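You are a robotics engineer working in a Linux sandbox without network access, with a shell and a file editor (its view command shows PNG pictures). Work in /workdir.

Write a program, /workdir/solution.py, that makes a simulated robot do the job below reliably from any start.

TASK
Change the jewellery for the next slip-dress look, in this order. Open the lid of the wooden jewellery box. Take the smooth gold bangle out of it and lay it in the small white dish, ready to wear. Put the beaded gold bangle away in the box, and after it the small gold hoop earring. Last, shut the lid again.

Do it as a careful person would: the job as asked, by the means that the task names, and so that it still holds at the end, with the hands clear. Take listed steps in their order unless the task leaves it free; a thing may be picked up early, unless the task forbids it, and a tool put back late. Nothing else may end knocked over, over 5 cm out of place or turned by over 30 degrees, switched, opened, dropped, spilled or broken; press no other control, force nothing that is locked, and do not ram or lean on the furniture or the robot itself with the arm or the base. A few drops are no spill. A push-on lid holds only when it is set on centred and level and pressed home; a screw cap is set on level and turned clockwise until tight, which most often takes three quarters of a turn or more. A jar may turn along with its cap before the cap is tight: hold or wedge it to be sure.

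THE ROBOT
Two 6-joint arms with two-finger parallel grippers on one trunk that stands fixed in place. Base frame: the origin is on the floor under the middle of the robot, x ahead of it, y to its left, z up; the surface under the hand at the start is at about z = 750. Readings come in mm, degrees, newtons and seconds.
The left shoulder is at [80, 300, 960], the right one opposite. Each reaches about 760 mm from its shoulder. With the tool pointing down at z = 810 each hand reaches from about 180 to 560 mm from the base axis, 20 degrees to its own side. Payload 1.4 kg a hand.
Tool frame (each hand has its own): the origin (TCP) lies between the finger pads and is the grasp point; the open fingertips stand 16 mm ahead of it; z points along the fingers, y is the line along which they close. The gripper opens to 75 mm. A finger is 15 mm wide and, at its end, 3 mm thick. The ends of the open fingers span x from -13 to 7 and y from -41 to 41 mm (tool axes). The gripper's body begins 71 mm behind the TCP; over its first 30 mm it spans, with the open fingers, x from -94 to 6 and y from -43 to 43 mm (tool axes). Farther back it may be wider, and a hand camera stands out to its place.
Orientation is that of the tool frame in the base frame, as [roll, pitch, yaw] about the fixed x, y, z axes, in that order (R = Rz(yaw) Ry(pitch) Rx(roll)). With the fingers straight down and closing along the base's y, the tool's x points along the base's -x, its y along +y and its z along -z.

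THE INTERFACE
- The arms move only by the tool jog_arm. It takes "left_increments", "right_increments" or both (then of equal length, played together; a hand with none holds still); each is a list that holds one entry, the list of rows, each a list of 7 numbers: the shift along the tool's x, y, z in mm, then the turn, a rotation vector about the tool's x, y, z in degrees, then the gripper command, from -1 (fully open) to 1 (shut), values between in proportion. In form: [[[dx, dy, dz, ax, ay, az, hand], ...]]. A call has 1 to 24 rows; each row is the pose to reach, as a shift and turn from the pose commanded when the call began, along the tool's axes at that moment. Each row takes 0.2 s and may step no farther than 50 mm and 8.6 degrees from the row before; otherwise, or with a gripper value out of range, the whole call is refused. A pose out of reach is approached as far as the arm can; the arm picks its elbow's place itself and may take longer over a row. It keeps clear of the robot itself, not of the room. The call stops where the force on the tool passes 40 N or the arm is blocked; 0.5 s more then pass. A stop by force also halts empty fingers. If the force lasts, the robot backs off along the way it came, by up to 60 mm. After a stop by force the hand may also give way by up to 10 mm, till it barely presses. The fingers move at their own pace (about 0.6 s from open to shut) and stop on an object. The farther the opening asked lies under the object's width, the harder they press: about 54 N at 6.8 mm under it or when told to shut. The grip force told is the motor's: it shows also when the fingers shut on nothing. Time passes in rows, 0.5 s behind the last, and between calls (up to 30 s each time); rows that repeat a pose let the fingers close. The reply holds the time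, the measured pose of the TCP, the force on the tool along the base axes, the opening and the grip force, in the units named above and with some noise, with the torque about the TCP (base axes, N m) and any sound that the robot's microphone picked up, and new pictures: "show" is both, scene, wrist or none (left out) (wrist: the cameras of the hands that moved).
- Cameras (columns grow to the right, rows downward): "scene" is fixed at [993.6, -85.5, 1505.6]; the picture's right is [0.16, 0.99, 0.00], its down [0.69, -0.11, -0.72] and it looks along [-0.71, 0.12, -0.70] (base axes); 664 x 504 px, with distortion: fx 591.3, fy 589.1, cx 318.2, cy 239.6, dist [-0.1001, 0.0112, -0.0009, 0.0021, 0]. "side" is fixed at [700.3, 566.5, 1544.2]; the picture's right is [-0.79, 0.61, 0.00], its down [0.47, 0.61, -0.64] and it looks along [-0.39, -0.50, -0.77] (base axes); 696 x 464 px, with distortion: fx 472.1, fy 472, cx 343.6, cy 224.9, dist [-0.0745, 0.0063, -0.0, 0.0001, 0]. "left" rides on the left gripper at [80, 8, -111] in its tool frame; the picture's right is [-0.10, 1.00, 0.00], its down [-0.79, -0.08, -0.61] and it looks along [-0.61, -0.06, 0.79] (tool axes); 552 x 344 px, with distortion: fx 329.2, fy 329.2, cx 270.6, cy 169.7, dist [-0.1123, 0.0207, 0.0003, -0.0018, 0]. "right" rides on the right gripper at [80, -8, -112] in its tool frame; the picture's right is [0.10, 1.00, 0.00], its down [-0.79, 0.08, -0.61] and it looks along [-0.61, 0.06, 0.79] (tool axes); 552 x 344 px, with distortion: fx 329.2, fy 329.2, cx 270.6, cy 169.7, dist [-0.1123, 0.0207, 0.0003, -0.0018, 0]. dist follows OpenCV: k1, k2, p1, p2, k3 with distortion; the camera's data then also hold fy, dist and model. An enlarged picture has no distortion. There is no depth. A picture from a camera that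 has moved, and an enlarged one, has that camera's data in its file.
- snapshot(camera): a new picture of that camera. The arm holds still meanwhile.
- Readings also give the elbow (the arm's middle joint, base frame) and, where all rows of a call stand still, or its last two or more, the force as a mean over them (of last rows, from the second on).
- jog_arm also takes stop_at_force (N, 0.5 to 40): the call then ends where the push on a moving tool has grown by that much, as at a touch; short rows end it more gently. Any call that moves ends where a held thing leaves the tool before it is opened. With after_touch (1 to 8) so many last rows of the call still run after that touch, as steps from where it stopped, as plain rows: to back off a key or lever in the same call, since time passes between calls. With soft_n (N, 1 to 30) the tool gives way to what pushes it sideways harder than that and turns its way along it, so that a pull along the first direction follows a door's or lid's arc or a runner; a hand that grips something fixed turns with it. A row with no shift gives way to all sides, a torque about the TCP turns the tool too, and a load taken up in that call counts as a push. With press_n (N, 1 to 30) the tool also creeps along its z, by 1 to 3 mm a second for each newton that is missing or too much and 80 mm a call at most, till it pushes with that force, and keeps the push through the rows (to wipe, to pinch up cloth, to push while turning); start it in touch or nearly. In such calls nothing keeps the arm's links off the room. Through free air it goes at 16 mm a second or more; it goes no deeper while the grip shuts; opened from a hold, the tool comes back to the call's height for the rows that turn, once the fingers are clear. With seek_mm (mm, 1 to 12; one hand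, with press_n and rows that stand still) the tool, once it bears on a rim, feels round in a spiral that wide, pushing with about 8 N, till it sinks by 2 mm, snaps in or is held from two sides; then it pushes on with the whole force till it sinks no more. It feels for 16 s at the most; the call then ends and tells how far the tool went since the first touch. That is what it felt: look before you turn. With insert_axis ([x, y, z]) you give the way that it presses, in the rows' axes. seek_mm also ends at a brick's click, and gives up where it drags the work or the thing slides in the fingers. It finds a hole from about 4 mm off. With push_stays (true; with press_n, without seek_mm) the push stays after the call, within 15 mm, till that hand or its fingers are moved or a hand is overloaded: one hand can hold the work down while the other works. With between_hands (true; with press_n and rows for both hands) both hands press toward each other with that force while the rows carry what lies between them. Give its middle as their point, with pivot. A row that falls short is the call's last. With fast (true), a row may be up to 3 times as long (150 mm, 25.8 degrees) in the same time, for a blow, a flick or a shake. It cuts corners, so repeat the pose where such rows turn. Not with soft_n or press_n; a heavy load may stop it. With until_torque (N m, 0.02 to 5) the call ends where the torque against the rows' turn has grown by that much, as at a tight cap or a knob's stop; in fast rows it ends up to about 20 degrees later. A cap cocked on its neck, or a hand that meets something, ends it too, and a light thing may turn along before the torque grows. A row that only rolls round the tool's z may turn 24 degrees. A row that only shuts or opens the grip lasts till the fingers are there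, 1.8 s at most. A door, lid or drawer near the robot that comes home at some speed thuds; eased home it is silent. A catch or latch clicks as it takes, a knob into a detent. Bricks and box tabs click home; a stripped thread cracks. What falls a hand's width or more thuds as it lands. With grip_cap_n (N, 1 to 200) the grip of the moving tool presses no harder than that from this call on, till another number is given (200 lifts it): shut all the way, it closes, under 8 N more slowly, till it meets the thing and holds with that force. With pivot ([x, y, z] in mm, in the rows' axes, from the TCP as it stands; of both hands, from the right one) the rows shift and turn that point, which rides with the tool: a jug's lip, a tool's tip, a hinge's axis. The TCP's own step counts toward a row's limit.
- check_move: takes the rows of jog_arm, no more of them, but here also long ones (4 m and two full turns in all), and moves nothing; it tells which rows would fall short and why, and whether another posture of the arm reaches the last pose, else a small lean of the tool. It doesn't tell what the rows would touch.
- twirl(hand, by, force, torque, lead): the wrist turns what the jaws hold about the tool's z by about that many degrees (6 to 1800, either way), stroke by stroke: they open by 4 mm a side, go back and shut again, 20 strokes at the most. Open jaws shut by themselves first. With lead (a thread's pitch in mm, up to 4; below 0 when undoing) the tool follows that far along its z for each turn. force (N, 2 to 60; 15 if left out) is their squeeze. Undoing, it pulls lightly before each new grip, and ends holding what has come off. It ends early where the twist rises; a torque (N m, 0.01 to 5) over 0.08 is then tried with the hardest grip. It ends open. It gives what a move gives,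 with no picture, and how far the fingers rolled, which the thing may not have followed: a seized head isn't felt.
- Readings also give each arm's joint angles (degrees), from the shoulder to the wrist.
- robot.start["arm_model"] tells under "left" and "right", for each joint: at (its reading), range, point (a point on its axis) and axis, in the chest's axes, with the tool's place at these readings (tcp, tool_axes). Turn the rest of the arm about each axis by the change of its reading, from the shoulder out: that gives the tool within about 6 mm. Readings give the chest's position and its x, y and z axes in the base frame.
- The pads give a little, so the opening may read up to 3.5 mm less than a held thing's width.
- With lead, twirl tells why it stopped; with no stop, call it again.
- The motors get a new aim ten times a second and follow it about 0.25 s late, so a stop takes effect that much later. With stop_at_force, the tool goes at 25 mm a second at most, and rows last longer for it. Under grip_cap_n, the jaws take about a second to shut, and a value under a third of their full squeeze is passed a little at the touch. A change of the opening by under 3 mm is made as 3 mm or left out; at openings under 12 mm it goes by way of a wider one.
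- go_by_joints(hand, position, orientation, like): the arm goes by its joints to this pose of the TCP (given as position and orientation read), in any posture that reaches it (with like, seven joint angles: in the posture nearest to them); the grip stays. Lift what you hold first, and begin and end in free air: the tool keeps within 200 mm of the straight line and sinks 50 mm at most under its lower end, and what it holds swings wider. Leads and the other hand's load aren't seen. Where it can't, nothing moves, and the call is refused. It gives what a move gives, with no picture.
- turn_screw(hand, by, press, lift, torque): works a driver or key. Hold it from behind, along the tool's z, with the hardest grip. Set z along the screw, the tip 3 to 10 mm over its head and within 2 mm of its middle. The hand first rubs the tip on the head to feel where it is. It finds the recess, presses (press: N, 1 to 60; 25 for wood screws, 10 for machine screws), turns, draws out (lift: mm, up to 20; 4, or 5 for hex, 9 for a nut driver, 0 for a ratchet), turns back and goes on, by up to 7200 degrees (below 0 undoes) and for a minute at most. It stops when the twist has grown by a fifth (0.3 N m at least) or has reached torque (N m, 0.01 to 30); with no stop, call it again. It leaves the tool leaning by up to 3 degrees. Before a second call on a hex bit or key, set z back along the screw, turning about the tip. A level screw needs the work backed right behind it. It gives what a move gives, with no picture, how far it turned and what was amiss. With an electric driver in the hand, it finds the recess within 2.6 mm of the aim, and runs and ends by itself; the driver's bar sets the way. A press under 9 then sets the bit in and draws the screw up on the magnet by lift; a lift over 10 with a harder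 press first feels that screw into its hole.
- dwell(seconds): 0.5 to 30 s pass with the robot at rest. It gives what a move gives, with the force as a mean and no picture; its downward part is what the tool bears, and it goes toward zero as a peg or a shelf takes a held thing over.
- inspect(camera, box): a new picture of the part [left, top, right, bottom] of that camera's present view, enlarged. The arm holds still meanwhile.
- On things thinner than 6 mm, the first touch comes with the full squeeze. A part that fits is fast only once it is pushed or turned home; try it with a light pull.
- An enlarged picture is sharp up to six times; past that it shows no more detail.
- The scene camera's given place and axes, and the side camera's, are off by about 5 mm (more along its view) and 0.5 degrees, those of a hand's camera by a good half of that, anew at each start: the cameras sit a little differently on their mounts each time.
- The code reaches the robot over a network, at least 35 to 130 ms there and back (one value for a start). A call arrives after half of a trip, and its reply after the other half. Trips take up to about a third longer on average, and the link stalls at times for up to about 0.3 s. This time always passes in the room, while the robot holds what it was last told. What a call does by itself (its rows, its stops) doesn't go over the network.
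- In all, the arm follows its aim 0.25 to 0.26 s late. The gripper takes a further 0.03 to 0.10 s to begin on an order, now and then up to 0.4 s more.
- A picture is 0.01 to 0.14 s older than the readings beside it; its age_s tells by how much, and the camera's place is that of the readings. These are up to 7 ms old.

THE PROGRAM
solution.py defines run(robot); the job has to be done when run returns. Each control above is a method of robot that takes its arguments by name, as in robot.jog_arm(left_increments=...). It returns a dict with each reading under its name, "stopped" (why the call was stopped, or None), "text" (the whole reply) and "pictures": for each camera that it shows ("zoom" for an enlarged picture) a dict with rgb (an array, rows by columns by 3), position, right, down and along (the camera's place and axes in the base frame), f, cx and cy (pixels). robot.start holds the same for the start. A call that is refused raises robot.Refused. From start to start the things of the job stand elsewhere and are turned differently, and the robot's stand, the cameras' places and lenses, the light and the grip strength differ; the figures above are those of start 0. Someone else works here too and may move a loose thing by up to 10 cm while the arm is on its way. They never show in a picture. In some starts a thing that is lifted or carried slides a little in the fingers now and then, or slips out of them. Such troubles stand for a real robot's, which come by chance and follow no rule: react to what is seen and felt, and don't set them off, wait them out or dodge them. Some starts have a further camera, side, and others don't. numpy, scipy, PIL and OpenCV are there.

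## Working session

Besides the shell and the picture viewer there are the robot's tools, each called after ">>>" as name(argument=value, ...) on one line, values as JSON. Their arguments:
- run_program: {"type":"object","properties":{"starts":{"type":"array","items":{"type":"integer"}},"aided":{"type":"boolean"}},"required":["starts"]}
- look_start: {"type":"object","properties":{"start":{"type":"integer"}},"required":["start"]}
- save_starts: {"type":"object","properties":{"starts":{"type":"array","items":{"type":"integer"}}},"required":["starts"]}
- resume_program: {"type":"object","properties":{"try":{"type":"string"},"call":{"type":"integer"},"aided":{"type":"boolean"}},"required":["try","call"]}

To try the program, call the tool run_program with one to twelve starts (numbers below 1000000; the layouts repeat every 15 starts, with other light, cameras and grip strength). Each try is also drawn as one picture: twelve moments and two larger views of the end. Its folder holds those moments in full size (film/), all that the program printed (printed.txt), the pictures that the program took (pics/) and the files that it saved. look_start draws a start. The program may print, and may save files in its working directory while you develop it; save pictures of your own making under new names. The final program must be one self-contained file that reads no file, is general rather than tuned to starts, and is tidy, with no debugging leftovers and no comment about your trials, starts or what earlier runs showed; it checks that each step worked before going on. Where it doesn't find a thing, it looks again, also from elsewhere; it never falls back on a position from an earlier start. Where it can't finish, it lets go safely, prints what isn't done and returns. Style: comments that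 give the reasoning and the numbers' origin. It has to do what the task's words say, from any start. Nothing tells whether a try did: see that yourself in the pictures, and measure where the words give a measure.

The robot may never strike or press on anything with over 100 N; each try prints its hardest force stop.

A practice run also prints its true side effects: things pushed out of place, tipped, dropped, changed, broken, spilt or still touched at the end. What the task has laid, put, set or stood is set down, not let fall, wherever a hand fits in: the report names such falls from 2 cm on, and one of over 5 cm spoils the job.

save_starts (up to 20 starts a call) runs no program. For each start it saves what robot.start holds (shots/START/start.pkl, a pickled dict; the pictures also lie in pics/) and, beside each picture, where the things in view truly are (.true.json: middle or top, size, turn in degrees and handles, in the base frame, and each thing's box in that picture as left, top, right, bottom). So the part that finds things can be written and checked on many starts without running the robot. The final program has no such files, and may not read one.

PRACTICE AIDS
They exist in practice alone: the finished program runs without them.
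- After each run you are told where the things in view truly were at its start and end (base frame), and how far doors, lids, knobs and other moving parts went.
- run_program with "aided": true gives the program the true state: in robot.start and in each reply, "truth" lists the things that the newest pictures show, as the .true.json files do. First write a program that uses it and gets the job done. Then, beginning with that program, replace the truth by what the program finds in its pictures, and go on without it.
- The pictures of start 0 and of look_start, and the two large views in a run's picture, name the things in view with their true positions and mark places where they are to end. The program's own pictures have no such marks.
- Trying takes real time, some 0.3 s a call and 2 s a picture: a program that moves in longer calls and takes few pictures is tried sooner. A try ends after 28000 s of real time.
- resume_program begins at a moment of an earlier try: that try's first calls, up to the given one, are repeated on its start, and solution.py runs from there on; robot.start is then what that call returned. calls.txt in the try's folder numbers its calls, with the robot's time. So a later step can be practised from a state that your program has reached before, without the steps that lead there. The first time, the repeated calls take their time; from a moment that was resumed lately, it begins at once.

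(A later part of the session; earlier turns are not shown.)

View /workdir/runs/053_start82503/film.png

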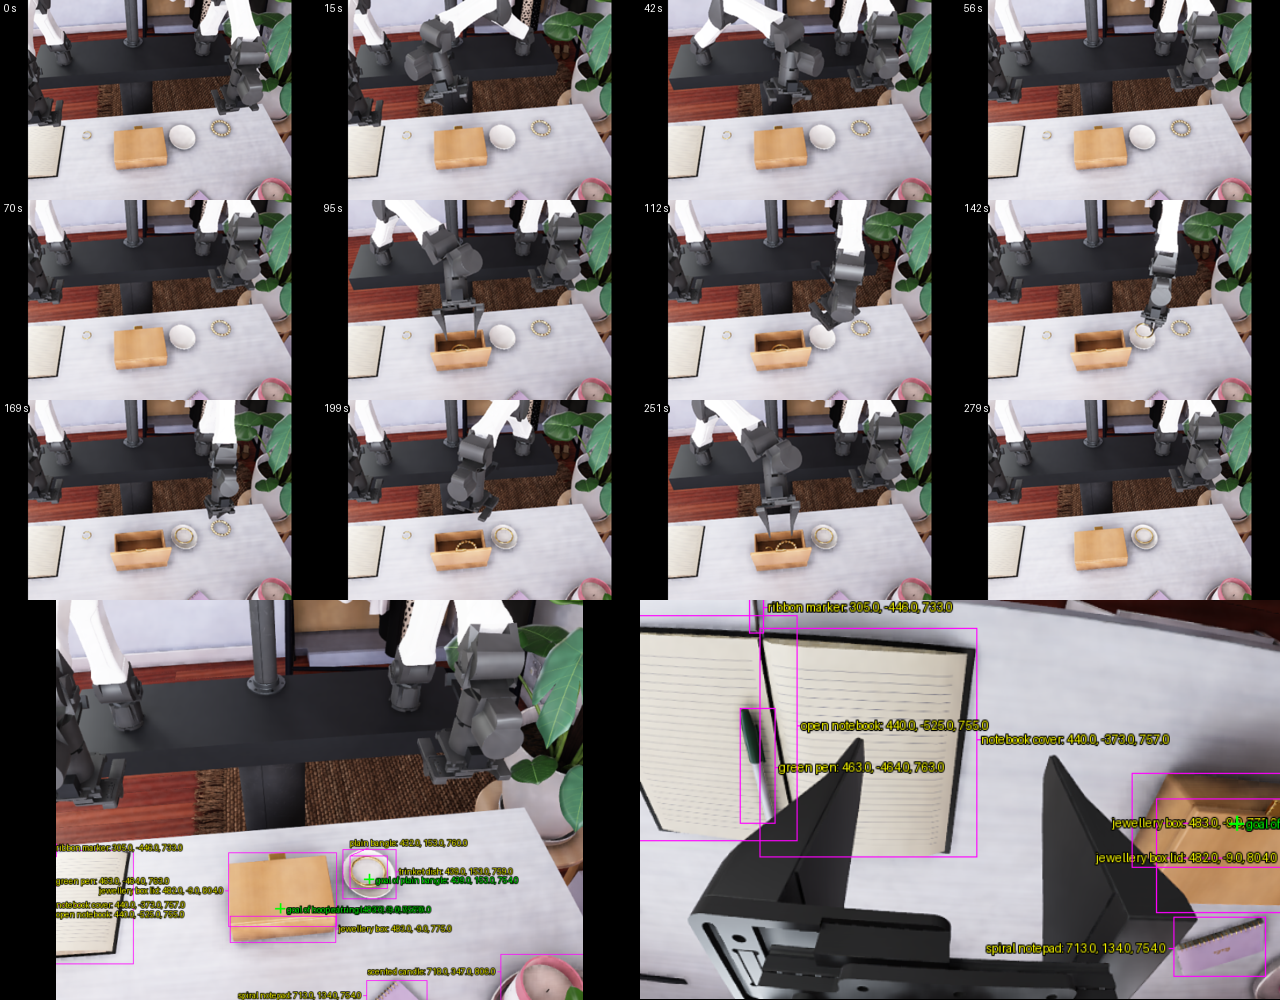

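>>> run_program(starts=[150005,165009,180013,195002,210007,225008,240003,255012])

```text
start 150005: the program ran to its end; ended at 289 s after 179 calls; force stops 0; side effects: none; picture: runs/054_start150005/film.png
truly, at the start (base frame, mm): jewellery box lid middle [479.0, -60.0, 804.0], turned to -0.0 degrees (shut 0.0, open 105.0); trinket dish top [536.0, 148.0, 754.0], turned 34.0 degrees; beaded bangle middle [388.0, 269.0, 755.0], turned 125.0 degrees; hoop earring middle [494.0, -222.0, 752.0], turned 108.0 degrees; notebook cover middle [440.0, -423.0, 757.0], turned to 0.0 degrees (shut 178.0, open 0.0); trinket dish middle [536.0, 148.0, 759.0], turned 34.0 degrees; green pen middle [463.0, -514.0, 763.0], turned -1.0 degrees; ribbon marker middle [305.0, -496.0, 733.0]; jewellery box middle [480.0, -60.0, 775.0], turned 0.0 degrees; open notebook middle [440.0, -575.0, 755.0], turned 0.0 degrees; scented candle middle [718.0, 297.0, 806.0], turned -40.0 degrees; soft leather tie belt middle [757.0, -362.0, 768.0], its own corners [[744.0, -378.0, 779.0], [769.0, -347.0, 776.0], [762.0, -343.0, 754.0], [737.0, -373.0, 754.0]], 8% lying open; scented candle middle [762.0, 392.0, 806.0], turned 0.0 degrees; round tray middle [775.0, 338.0, 757.0], turned 0.0 degrees; spiral notepad middle [713.0, 84.0, 754.0], turned -55.0 degrees; scented candle middle [815.0, 318.0, 800.0], turned -75.0 degrees
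truly, at the end (base frame, mm): jewellery box lid middle [482.0, -58.0, 804.0], turned to -0.0 degrees (shut 0.0, open 105.0); plain bangle middle [533.0, 147.0, 758.0], turned 4.0 degrees; trinket dish top [535.0, 146.0, 754.0], turned 34.0 degrees; beaded bangle middle [478.0, -34.0, 761.0], turned 123.0 degrees; jewellery box top [483.0, -58.0, 756.0], turned 1.0 degrees; hoop earring middle [474.0, -105.0, 758.0], turned -156.0 degrees; notebook cover middle [440.0, -423.0, 757.0], turned to 0.0 degrees (shut 178.0, open 0.0); ribbon marker middle [305.0, -496.0, 733.0]; green pen middle [463.0, -514.0, 763.0], turned -1.0 degrees; trinket dish middle [535.0, 146.0, 759.0], turned 34.0 degrees; jewellery box middle [483.0, -58.0, 775.0], turned 1.0 degrees; open notebook middle [440.0, -575.0, 755.0], turned 0.0 degrees; scented candle middle [718.0, 297.0, 806.0], turned -40.0 degrees; scented candle middle [762.0, 392.0, 806.0], turned 0.0 degrees
truly, parts that move: jewellery box lid turns from 0 (shut) to 105 (open) degrees: -0 at the start, -0 to 105 on the way, -0 at the end; notebook cover turns from 178 (shut) to 0 (open) degrees: 0 at the start, 0 to 0 on the way, 0 at the end

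start 165009: the program ran to its end; ended at 285 s after 168 calls; force stops 0; side effects: none; picture: runs/054_start165009/film.png
truly, at the start (base frame, mm): jewellery box lid middle [479.0, -60.0, 804.0], turned to -0.0 degrees (shut 0.0, open 105.0); trinket dish top [396.0, 135.0, 754.0], turned -134.0 degrees; beaded bangle middle [446.0, 346.0, 755.0], turned 146.0 degrees; hoop earring middle [499.0, -218.0, 752.0], turned 155.0 degrees; notebook cover middle [440.0, -423.0, 757.0], turned to 0.0 degrees (shut 178.0, open 0.0); trinket dish middle [396.0, 135.0, 759.0], turned -134.0 degrees; green pen middle [463.0, -514.0, 763.0], turned -1.0 degrees; ribbon marker middle [305.0, -496.0, 733.0]; jewellery box middle [480.0, -60.0, 775.0], turned 0.0 degrees; open notebook middle [440.0, -575.0, 755.0], turned 0.0 degrees; scented candle middle [718.0, 297.0, 806.0], turned -40.0 degrees; soft leather tie belt middle [757.0, -362.0, 768.0], its own corners [[744.0, -378.0, 779.0], [769.0, -347.0, 776.0], [762.0, -343.0, 754.0], [737.0, -373.0, 754.0]], 8% lying open; scented candle middle [762.0, 392.0, 806.0], turned 0.0 degrees; round tray middle [775.0, 338.0, 757.0], turned 0.0 degrees; spiral notepad middle [713.0, 84.0, 754.0], turned -55.0 degrees; scented candle middle [815.0, 318.0, 800.0], turned -75.0 degrees
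truly, at the end (base frame, mm): jewellery box lid middle [483.0, -58.0, 804.0], turned to -0.0 degrees (shut 0.0, open 105.0); plain bangle middle [393.0, 134.0, 759.0], turned -4.0 degrees; trinket dish top [396.0, 135.0, 754.0], turned -134.0 degrees; beaded bangle middle [478.0, -37.0, 761.0], turned 134.0 degrees; jewellery box top [484.0, -58.0, 756.0], turned 1.0 degrees; hoop earring middle [475.0, -103.0, 758.0], turned -112.0 degrees; notebook cover middle [440.0, -423.0, 757.0], turned to 0.0 degrees (shut 178.0, open 0.0); trinket dish middle [396.0, 135.0, 759.0], turned -134.0 degrees; ribbon marker middle [305.0, -496.0, 733.0]; green pen middle [463.0, -514.0, 763.0], turned -1.0 degrees; jewellery box middle [484.0, -58.0, 775.0], turned 1.0 degrees; open notebook middle [440.0, -575.0, 755.0], turned 0.0 degrees; scented candle middle [718.0, 297.0, 806.0], turned -40.0 degrees; scented candle middle [762.0, 392.0, 806.0], turned 0.0 degrees
truly, parts that move: jewellery box lid turns from 0 (shut) to 105 (open) degrees: -0 at the start, -0 to 105 on the way, -0 at the end; notebook cover turns from 178 (shut) to 0 (open) degrees: 0 at the start, 0 to 0 on the way, 0 at the end

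start 180013: the program ran to its end; ended at 281 s after 167 calls; force stops 0; side effects: none; picture: runs/054_start180013/film.png
truly, at the start (base frame, mm): jewellery box lid middle [479.0, -60.0, 804.0], turned to -0.0 degrees (shut 0.0, open 105.0); trinket dish top [513.0, 130.0, 754.0], turned 6.0 degrees; beaded bangle middle [341.0, 330.0, 755.0], turned -20.0 degrees; hoop earring middle [597.0, -218.0, 752.0], turned -63.0 degrees; notebook cover middle [440.0, -423.0, 757.0], turned to 0.0 degrees (shut 178.0, open 0.0); trinket dish middle [513.0, 130.0, 759.0], turned 6.0 degrees; green pen middle [463.0, -514.0, 763.0], turned -1.0 degrees; ribbon marker middle [305.0, -496.0, 733.0]; jewellery box middle [480.0, -60.0, 775.0], turned 0.0 degrees; open notebook middle [440.0, -575.0, 755.0], turned 0.0 degrees; scented candle middle [718.0, 297.0, 806.0], turned -40.0 degrees; soft leather tie belt middle [757.0, -362.0, 768.0], its own corners [[744.0, -378.0, 779.0], [769.0, -347.0, 776.0], [762.0, -343.0, 754.0], [737.0, -373.0, 754.0]], 8% lying open; scented candle middle [762.0, 392.0, 806.0], turned 0.0 degrees; round tray middle [775.0, 338.0, 757.0], turned 0.0 degrees; spiral notepad middle [713.0, 84.0, 754.0], turned -55.0 degrees; scented candle middle [815.0, 318.0, 800.0], turned -75.0 degrees
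truly, at the end (base frame, mm): jewellery box lid middle [482.0, -58.0, 804.0], turned to -0.0 degrees (shut 0.0, open 105.0); plain bangle middle [510.0, 131.0, 759.0], turned 1.0 degrees; trinket dish top [513.0, 129.0, 754.0], turned 6.0 degrees; beaded bangle middle [475.0, -37.0, 761.0], turned -31.0 degrees; jewellery box top [483.0, -58.0, 756.0], turned 1.0 degrees; hoop earring middle [469.0, -101.0, 758.0], turned -77.0 degrees; notebook cover middle [440.0, -423.0, 757.0], turned to 0.0 degrees (shut 178.0, open 0.0); ribbon marker middle [305.0, -496.0, 733.0]; green pen middle [463.0, -514.0, 763.0], turned -1.0 degrees; trinket dish middle [513.0, 129.0, 759.0], turned 6.0 degrees; jewellery box middle [483.0, -58.0, 775.0], turned 1.0 degrees; open notebook middle [440.0, -575.0, 755.0], turned 0.0 degrees; scented candle middle [718.0, 297.0, 806.0], turned -40.0 degrees
truly, parts that move: jewellery box lid turns from 0 (shut) to 105 (open) degrees: -0 at the start, -0 to 105 on the way, -0 at the end; notebook cover turns from 178 (shut) to 0 (open) degrees: 0 at the start, 0 to 0 on the way, 0 at the end

start 195002: the program ran to its end; ended at 310 s after 184 calls; force stops 0; side effects: none; picture: runs/054_start195002/film.png
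truly, at the start (base frame, mm): jewellery box lid middle [429.0, -110.0, 804.0], turned to -0.0 degrees (shut 0.0, open 105.0); trinket dish top [329.0, 82.0, 754.0], turned -177.0 degrees; beaded bangle middle [343.0, 245.0, 755.0], turned 122.0 degrees; hoop earring middle [282.0, -322.0, 752.0], turned 89.0 degrees; notebook cover middle [390.0, -473.0, 757.0], turned to 0.0 degrees (shut 178.0, open 0.0); jewellery box middle [430.0, -110.0, 775.0], turned 0.0 degrees; trinket dish middle [329.0, 82.0, 759.0], turned -177.0 degrees; green pen middle [413.0, -564.0, 763.0], turned -1.0 degrees; scented candle middle [668.0, 247.0, 806.0], turned -40.0 degrees; ribbon marker middle [255.0, -546.0, 733.0]; scented candle middle [712.0, 342.0, 806.0], turned 0.0 degrees; open notebook middle [390.0, -625.0, 755.0], turned 0.0 degrees; soft leather tie belt middle [707.0, -412.0, 768.0], its own corners [[694.0, -428.0, 779.0], [719.0, -397.0, 776.0], [712.0, -393.0, 754.0], [687.0, -423.0, 754.0]], 8% lying open; round tray middle [725.0, 288.0, 757.0], turned 0.0 degrees; scented candle middle [765.0, 268.0, 800.0], turned -75.0 degrees; spiral notepad middle [663.0, 34.0, 754.0], turned -55.0 degrees
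truly, at the end (base frame, mm): jewellery box lid middle [433.0, -105.0, 804.0], turned to -0.0 degrees (shut 0.0, open 105.0); plain bangle middle [324.0, 78.0, 759.0], turned -73.0 degrees; trinket dish top [329.0, 82.0, 754.0], turned -178.0 degrees; beaded bangle middle [426.0, -84.0, 761.0], turned 132.0 degrees; jewellery box top [434.0, -105.0, 756.0], turned 2.0 degrees; hoop earring middle [427.0, -151.0, 758.0], turned -169.0 degrees; notebook cover middle [390.0, -473.0, 757.0], turned to 0.0 degrees (shut 178.0, open 0.0); jewellery box middle [434.0, -105.0, 775.0], turned 2.0 degrees; trinket dish middle [329.0, 82.0, 759.0], turned -178.0 degrees; green pen middle [413.0, -564.0, 763.0], turned -1.0 degrees; ribbon marker middle [255.0, -546.0, 733.0]; open notebook middle [390.0, -625.0, 755.0], turned 0.0 degrees; scented candle middle [668.0, 247.0, 806.0], turned -40.0 degrees; scented candle middle [712.0, 342.0, 806.0], turned 0.0 degrees; soft leather tie belt middle [707.0, -412.0, 768.0], its own corners [[694.0, -428.0, 779.0], [719.0, -397.0, 776.0], [712.0, -393.0, 754.0], [687.0, -423.0, 754.0]], 8% lying open; round tray middle [725.0, 288.0, 757.0], turned 0.0 degrees
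truly, parts that move: jewellery box lid turns from 0 (shut) to 105 (open) degrees: -0 at the start, -0 to 105 on the way, -0 at the end; notebook cover turns from 178 (shut) to 0 (open) degrees: 0 at the start, 0 to 0 on the way, 0 at the end
The smooth bangle has touched down early; the left arm was stopped: the ring has slipped out
Trying again: the right arm was stopped: stopped in row 10 (right hand): the held thing left the tool; the commanded pose is now the measured one

start 210007: the program ran to its end; ended at 333 s after 199 calls; force stops 0; side effects: none; picture: runs/054_start210007/film.png
truly, at the start (base frame, mm): jewellery box lid middle [479.0, -60.0, 804.0], turned to -0.0 degrees (shut 0.0, open 105.0); trinket dish top [522.0, 150.0, 754.0], turned 154.0 degrees; beaded bangle middle [445.0, 343.0, 755.0], turned -54.0 degrees; hoop earring middle [589.0, -160.0, 752.0], turned 29.0 degrees; notebook cover middle [440.0, -423.0, 757.0], turned to 0.0 degrees (shut 178.0, open 0.0); trinket dish middle [522.0, 150.0, 759.0], turned 154.0 degrees; green pen middle [463.0, -514.0, 763.0], turned -1.0 degrees; ribbon marker middle [305.0, -496.0, 733.0]; jewellery box middle [480.0, -60.0, 775.0], turned 0.0 degrees; open notebook middle [440.0, -575.0, 755.0], turned 0.0 degrees; scented candle middle [718.0, 297.0, 806.0], turned -40.0 degrees; soft leather tie belt middle [757.0, -362.0, 768.0], its own corners [[744.0, -378.0, 779.0], [769.0, -347.0, 776.0], [762.0, -343.0, 754.0], [737.0, -373.0, 754.0]], 8% lying open; scented candle middle [762.0, 392.0, 806.0], turned 0.0 degrees; round tray middle [775.0, 338.0, 757.0], turned 0.0 degrees; spiral notepad middle [713.0, 84.0, 754.0], turned -55.0 degrees; scented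 candle middle [815.0, 318.0, 800.0], turned -75.0 degrees
truly, at the end (base frame, mm): jewellery box lid middle [483.0, -57.0, 804.0], turned to -0.0 degrees (shut 0.0, open 105.0); plain bangle middle [521.0, 150.0, 758.0], turned -39.0 degrees; trinket dish top [522.0, 150.0, 754.0], turned 154.0 degrees; beaded bangle middle [476.0, -34.0, 761.0], turned -76.0 degrees; jewellery box top [484.0, -57.0, 756.0], turned 1.0 degrees; hoop earring middle [477.0, -102.0, 758.0], turned 111.0 degrees; notebook cover middle [440.0, -423.0, 757.0], turned to 0.0 degrees (shut 178.0, open 0.0); ribbon marker middle [305.0, -496.0, 733.0]; trinket dish middle [522.0, 150.0, 759.0], turned 154.0 degrees; green pen middle [463.0, -514.0, 763.0], turned -1.0 degrees; jewellery box middle [484.0, -57.0, 775.0], turned 1.0 degrees; open notebook middle [440.0, -575.0, 755.0], turned 0.0 degrees; scented candle middle [718.0, 297.0, 806.0], turned -40.0 degrees; scented candle middle [762.0, 392.0, 806.0], turned 0.0 degrees
truly, parts that move: jewellery box lid turns from 0 (shut) to 105 (open) degrees: -0 at the start, -0 to 104.8 on the way, -0 at the end; notebook cover turns from 178 (shut) to 0 (open) degrees: 0 at the start, 0 to 0 on the way, 0 at the end

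start 225008: the program ran to its end; ended at 288 s after 173 calls; force stops 0; side effects: none; picture: runs/054_start225008/film.png
truly, at the start (base frame, mm): jewellery box lid middle [479.0, -10.0, 804.0], turned to -0.0 degrees (shut 0.0, open 105.0); trinket dish top [407.0, 155.0, 754.0], turned -149.0 degrees; beaded bangle middle [565.0, 342.0, 755.0], turned -55.0 degrees; hoop earring middle [589.0, -186.0, 752.0], turned 22.0 degrees; notebook cover middle [440.0, -373.0, 757.0], turned to 0.0 degrees (shut 178.0, open 0.0); trinket dish middle [407.0, 155.0, 759.0], turned -149.0 degrees; green pen middle [463.0, -464.0, 763.0], turned -1.0 degrees; ribbon marker middle [305.0, -446.0, 733.0]; open notebook middle [440.0, -525.0, 755.0], turned 0.0 degrees; jewellery box middle [480.0, -10.0, 775.0], turned 0.0 degrees; scented candle middle [718.0, 347.0, 806.0], turned -40.0 degrees; soft leather tie belt middle [757.0, -312.0, 768.0], its own corners [[744.0, -328.0, 779.0], [769.0, -297.0, 776.0], [762.0, -293.0, 754.0], [737.0, -323.0, 754.0]], 8% lying open; spiral notepad middle [713.0, 134.0, 754.0], turned -55.0 degrees; scented candle middle [762.0, 442.0, 806.0], turned 0.0 degrees; round tray middle [775.0, 388.0, 757.0], turned 0.0 degrees; scented candle middle [815.0, 368.0, 800.0], turned -75.0 degrees
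truly, at the end (base frame, mm): jewellery box lid middle [482.0, -7.0, 804.0], turned to -0.0 degrees (shut 0.0, open 105.0); plain bangle middle [401.0, 155.0, 759.0], turned 1.0 degrees; trinket dish top [407.0, 155.0, 754.0], turned -150.0 degrees; beaded bangle middle [476.0, 14.0, 761.0], turned -71.0 degrees; jewellery box top [483.0, -7.0, 756.0], turned 1.0 degrees; hoop earring middle [471.0, -52.0, 758.0], turned -3.0 degrees; notebook cover middle [440.0, -373.0, 757.0], turned to 0.0 degrees (shut 178.0, open 0.0); ribbon marker middle [305.0, -446.0, 733.0]; trinket dish middle [407.0, 155.0, 759.0], turned -150.0 degrees; green pen middle [463.0, -464.0, 763.0], turned -1.0 degrees; open notebook middle [440.0, -525.0, 755.0], turned 0.0 degrees; jewellery box middle [483.0, -7.0, 775.0], turned 1.0 degrees; scented candle middle [718.0, 347.0, 806.0], turned -40.0 degrees; soft leather tie belt middle [757.0, -312.0, 768.0], its own corners [[744.0, -328.0, 779.0], [769.0, -297.0, 776.0], [762.0, -293.0, 754.0], [737.0, -323.0, 754.0]], 8% lying open
truly, parts that move: jewellery box lid turns from 0 (shut) to 105 (open) degrees: -0 at the start, -0 to 105 on the way, -0 at the end; notebook cover turns from 178 (shut) to 0 (open) degrees: 0 at the start, 0 to 0 on the way, 0 at the end

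start 240003: the program ran to its end; ended at 280 s after 173 calls; force stops 0; side effects: none; picture: runs/054_start240003/film.png
truly, at the start (base frame, mm): jewellery box lid middle [479.0, -10.0, 804.0], turned to -0.0 degrees (shut 0.0, open 105.0); trinket dish top [439.0, 145.0, 754.0], turned 4.0 degrees; beaded bangle middle [410.0, 299.0, 755.0], turned 33.0 degrees; hoop earring middle [387.0, -201.0, 752.0], turned -95.0 degrees; notebook cover middle [440.0, -373.0, 757.0], turned to 0.0 degrees (shut 178.0, open 0.0); trinket dish middle [439.0, 145.0, 759.0], turned 4.0 degrees; green pen middle [463.0, -464.0, 763.0], turned -1.0 degrees; ribbon marker middle [305.0, -446.0, 733.0]; open notebook middle [440.0, -525.0, 755.0], turned 0.0 degrees; jewellery box middle [480.0, -10.0, 775.0], turned 0.0 degrees; scented candle middle [718.0, 347.0, 806.0], turned -40.0 degrees; soft leather tie belt middle [757.0, -312.0, 768.0], its own corners [[744.0, -328.0, 779.0], [769.0, -297.0, 776.0], [762.0, -293.0, 754.0], [737.0, -323.0, 754.0]], 8% lying open; spiral notepad middle [713.0, 134.0, 754.0], turned -55.0 degrees; scented candle middle [762.0, 442.0, 806.0], turned 0.0 degrees; round tray middle [775.0, 388.0, 757.0], turned 0.0 degrees; scented candle middle [815.0, 368.0, 800.0], turned -75.0 degrees
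truly, at the end (base frame, mm): jewellery box lid middle [480.0, -8.0, 804.0], turned to -0.0 degrees (shut 0.0, open 105.0); plain bangle middle [436.0, 153.0, 759.0], turned -42.0 degrees; trinket dish top [440.0, 149.0, 754.0], turned 1.0 degrees; beaded bangle middle [475.0, 13.0, 761.0], turned 17.0 degrees; jewellery box top [481.0, -8.0, 756.0], turned 1.0 degrees; hoop earring middle [476.0, -51.0, 758.0], turned -118.0 degrees; notebook cover middle [440.0, -373.0, 757.0], turned to 0.0 degrees (shut 178.0, open 0.0); ribbon marker middle [305.0, -446.0, 733.0]; trinket dish middle [440.0, 149.0, 759.0], turned 1.0 degrees; green pen middle [463.0, -464.0, 763.0], turned -1.0 degrees; open notebook middle [440.0, -525.0, 755.0], turned 0.0 degrees; jewellery box middle [481.0, -8.0, 775.0], turned 1.0 degrees; scented candle middle [718.0, 347.0, 806.0], turned -40.0 degrees; spiral notepad middle [713.0, 134.0, 754.0], turned -55.0 degrees; soft leather tie belt middle [757.0, -312.0, 768.0], its own corners [[744.0, -328.0, 779.0], [769.0, -297.0, 776.0], [762.0, -293.0, 754.0], [737.0, -323.0, 754.0]], 8% lying open
truly, parts that move: jewellery box lid turns from 0 (shut) to 105 (open) degrees: -0 at the start, -0 to 105 on the way, -0 at the end; notebook cover turns from 178 (shut) to 0 (open) degrees: 0 at the start, 0 to 0 on the way, 0 at the end

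start 255012: the program ran to its end; ended at 293 s after 171 calls; force stops 0; side effects: none; picture: runs/054_start255012/film.png
truly, at the start (base frame, mm): jewellery box lid middle [479.0, -60.0, 804.0], turned to -0.0 degrees (shut 0.0, open 105.0); trinket dish top [406.0, 127.0, 754.0], turned -164.0 degrees; beaded bangle middle [553.0, 257.0, 755.0], turned 127.0 degrees; hoop earring middle [498.0, -226.0, 752.0], turned -21.0 degrees; notebook cover middle [440.0, -423.0, 757.0], turned to 0.0 degrees (shut 178.0, open 0.0); trinket dish middle [406.0, 127.0, 759.0], turned -164.0 degrees; green pen middle [463.0, -514.0, 763.0], turned -1.0 degrees; ribbon marker middle [305.0, -496.0, 733.0]; jewellery box middle [480.0, -60.0, 775.0], turned 0.0 degrees; open notebook middle [440.0, -575.0, 755.0], turned 0.0 degrees; scented candle middle [718.0, 297.0, 806.0], turned -40.0 degrees; soft leather tie belt middle [757.0, -362.0, 768.0], its own corners [[744.0, -378.0, 779.0], [769.0, -347.0, 776.0], [762.0, -343.0, 754.0], [737.0, -373.0, 754.0]], 8% lying open; scented candle middle [762.0, 392.0, 806.0], turned 0.0 degrees; round tray middle [775.0, 338.0, 757.0], turned 0.0 degrees; spiral notepad middle [713.0, 84.0, 754.0], turned -55.0 degrees; scented candle middle [815.0, 318.0, 800.0], turned -75.0 degrees
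truly, at the end (base frame, mm): jewellery box lid middle [478.0, -58.0, 804.0], turned to -0.0 degrees (shut 0.0, open 105.0); plain bangle middle [405.0, 133.0, 759.0], turned -48.0 degrees; trinket dish top [407.0, 129.0, 754.0], turned -164.0 degrees; beaded bangle middle [474.0, -38.0, 761.0], turned 104.0 degrees; jewellery box top [479.0, -58.0, 756.0], turned 0.0 degrees; hoop earring middle [469.0, -104.0, 758.0], turned 87.0 degrees; notebook cover middle [440.0, -423.0, 757.0], turned to 0.0 degrees (shut 178.0, open 0.0); trinket dish middle [407.0, 129.0, 759.0], turned -164.0 degrees; ribbon marker middle [305.0, -496.0, 733.0]; green pen middle [463.0, -514.0, 763.0], turned -1.0 degrees; jewellery box middle [479.0, -58.0, 775.0], turned 0.0 degrees; open notebook middle [440.0, -575.0, 755.0], turned 0.0 degrees; scented candle middle [718.0, 297.0, 806.0], turned -40.0 degrees; soft leather tie belt middle [757.0, -362.0, 768.0], its own corners [[744.0, -378.0, 779.0], [769.0, -347.0, 776.0], [762.0, -343.0, 754.0], [737.0, -373.0, 754.0]], 8% lying open
truly, parts that move: jewellery box lid turns from 0 (shut) to 105 (open) degrees: -0 at the start, -0 to 105 on the way, -0 at the end; notebook cover turns from 178 (shut) to 0 (open) degrees: 0 at the start, 0 to 0 on the way, 0 at the end
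```

View /workdir/runs/054_start195002/film.png

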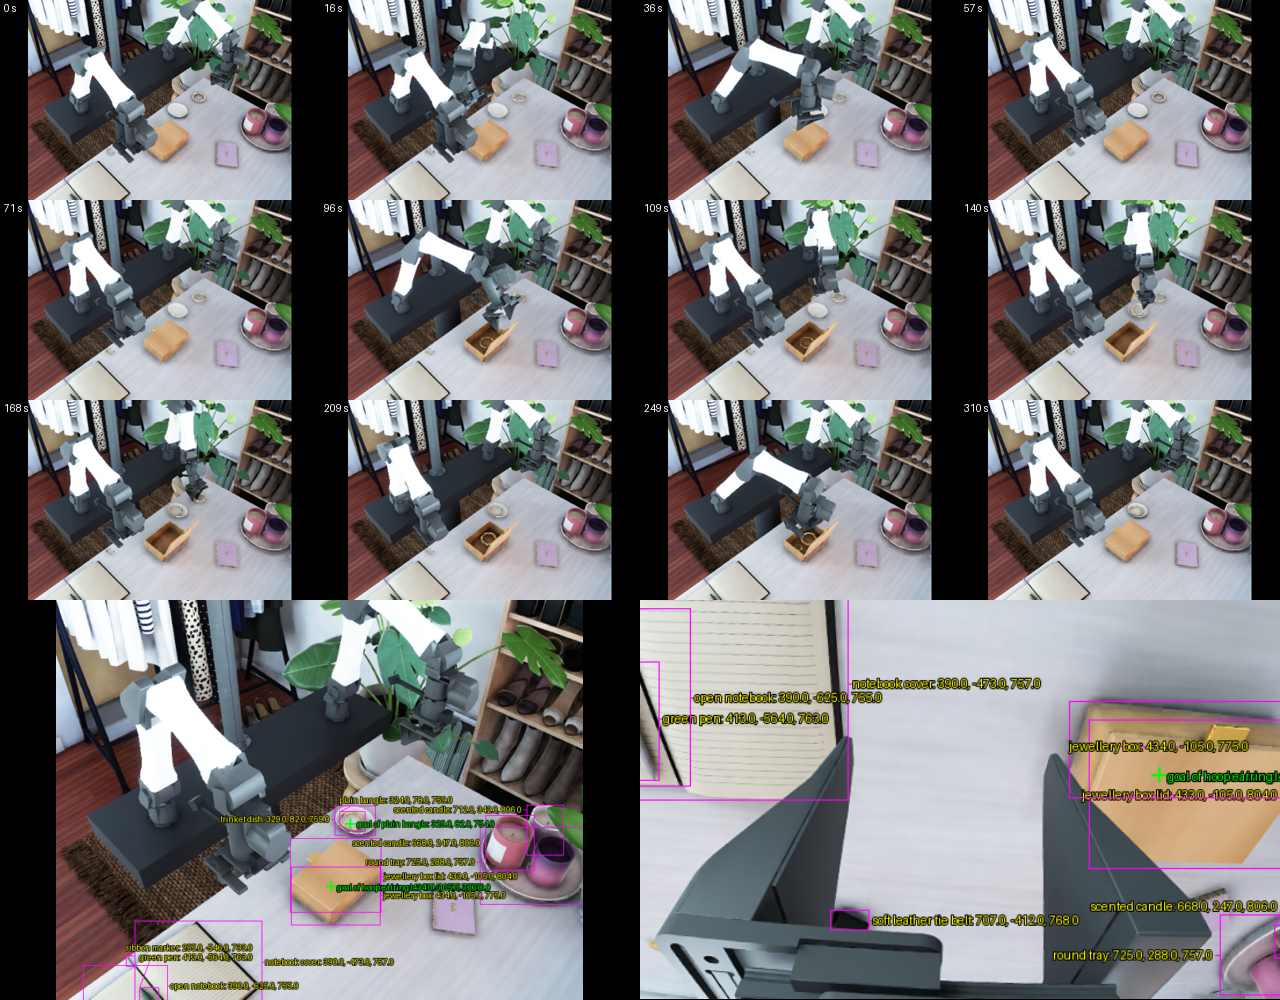

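```bash
cd /workdir && d=runs/054_start195002; ls $d/pics/*.png | xargs -n1 basename | tr '\n' ' '; python - <<'F'
import glob,cv2,numpy as np,os
fs=sorted(glob.glob('/workdir/runs/054_start195002/pics/*.png'))
fs=[f for f in fs if 'left' in f or 'right' in f][-20:]
ims=[]
for f in fs:
    im=cv2.resize(cv2.imread(f),(368,230)); cv2.putText(im,os.path.basename(f),(4,16),0,0.55,(0,0,255),2); ims.append(im)
while len(ims)%4: ims.append(ims[0]*0)
cv2.imwrite('/tmp/m195002.png',np.vstack([np.hstack(ims[i:i+4]) for i in range(0,len(ims),4)]))
F
```

```text
000_left.png 000_right.png 000_scene.png 000_side.png 001_scene.png 004_left.png 008_left.png 012_left.png 016_left.png 019_left.png 023_left.png 028_right.png 032_right.png 035_right.png 039_right.png 042_right.png 046_right.png 049_scene.png 052_right.png 055_scene.png 058_left.png 065_right.png 079_right.png 082_scene.png 086_left.png 089_left.png 094_left.png 104_left.png 115_left.png 118_left.png 123_left.png 133_left.png 149_left.png 153_right.png 158_right.png 168_right.png 182_right.png 185_right.png 189_right.png 201_right.png 205_right.png 217_right.png 
```

View /tmp/m195002.png

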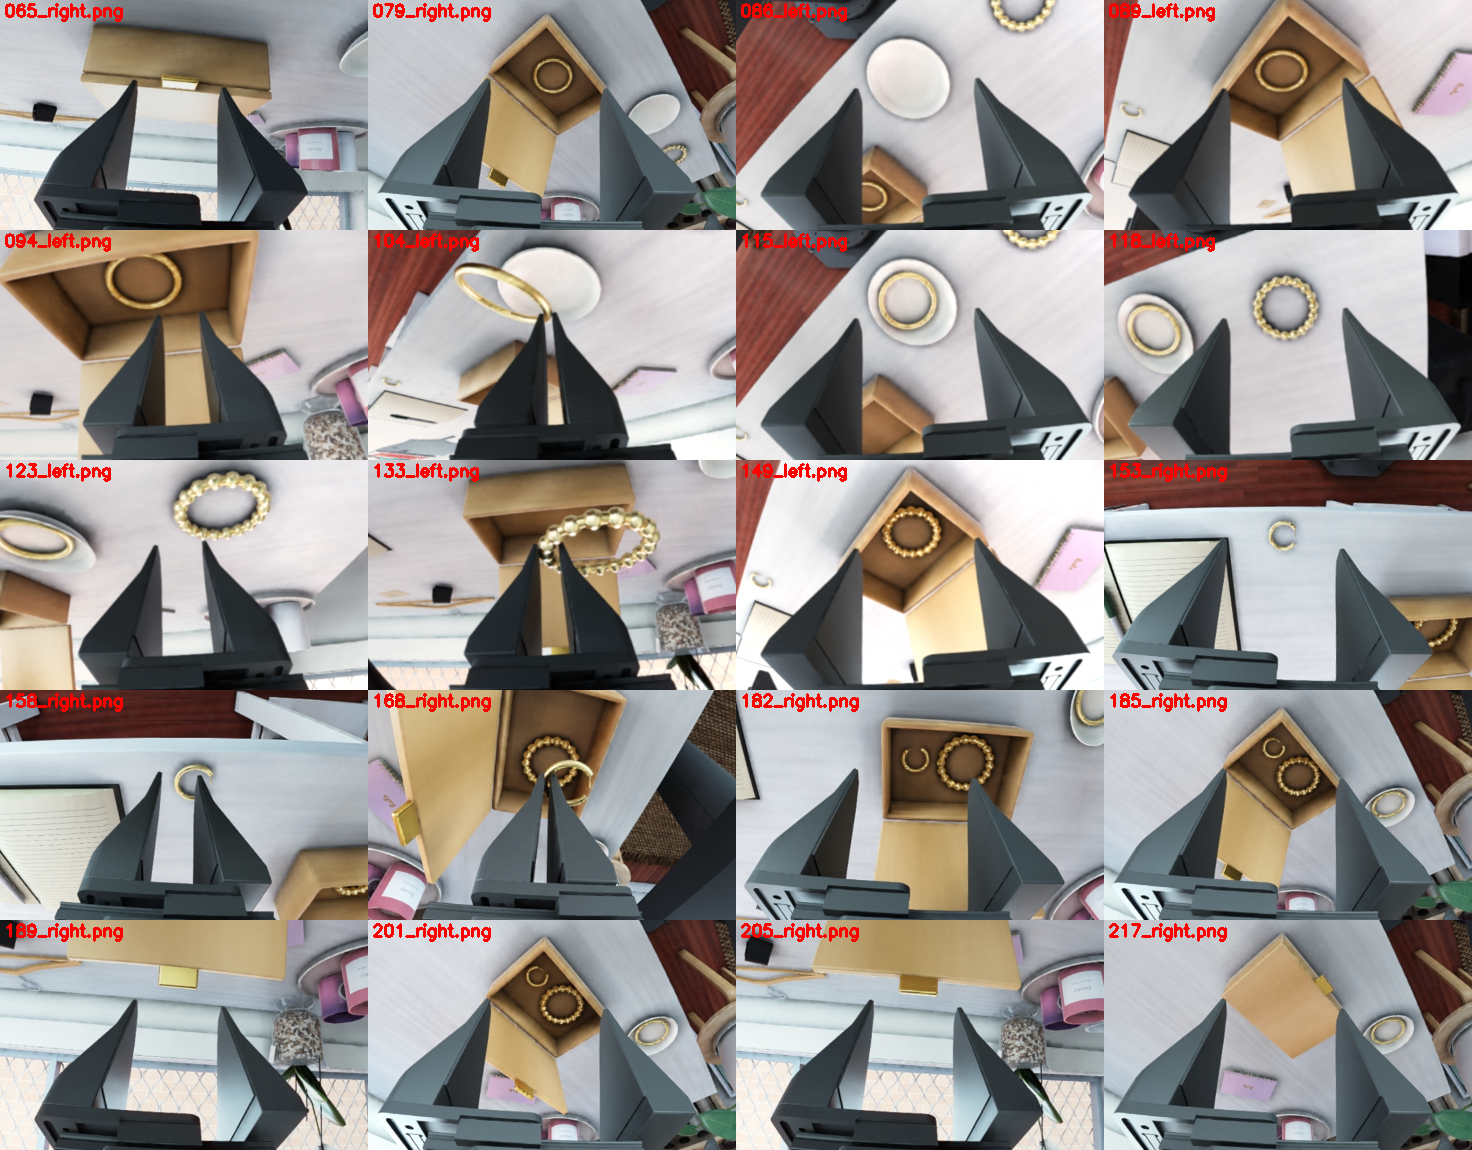

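```bash
cd /workdir && cmp solution.py dev/old/solution_v7.py && cmp solution.py runs/054_start195002/solution.py && python -m py_compile solution.py && echo "final file in place"
```

```text
final file in place
```

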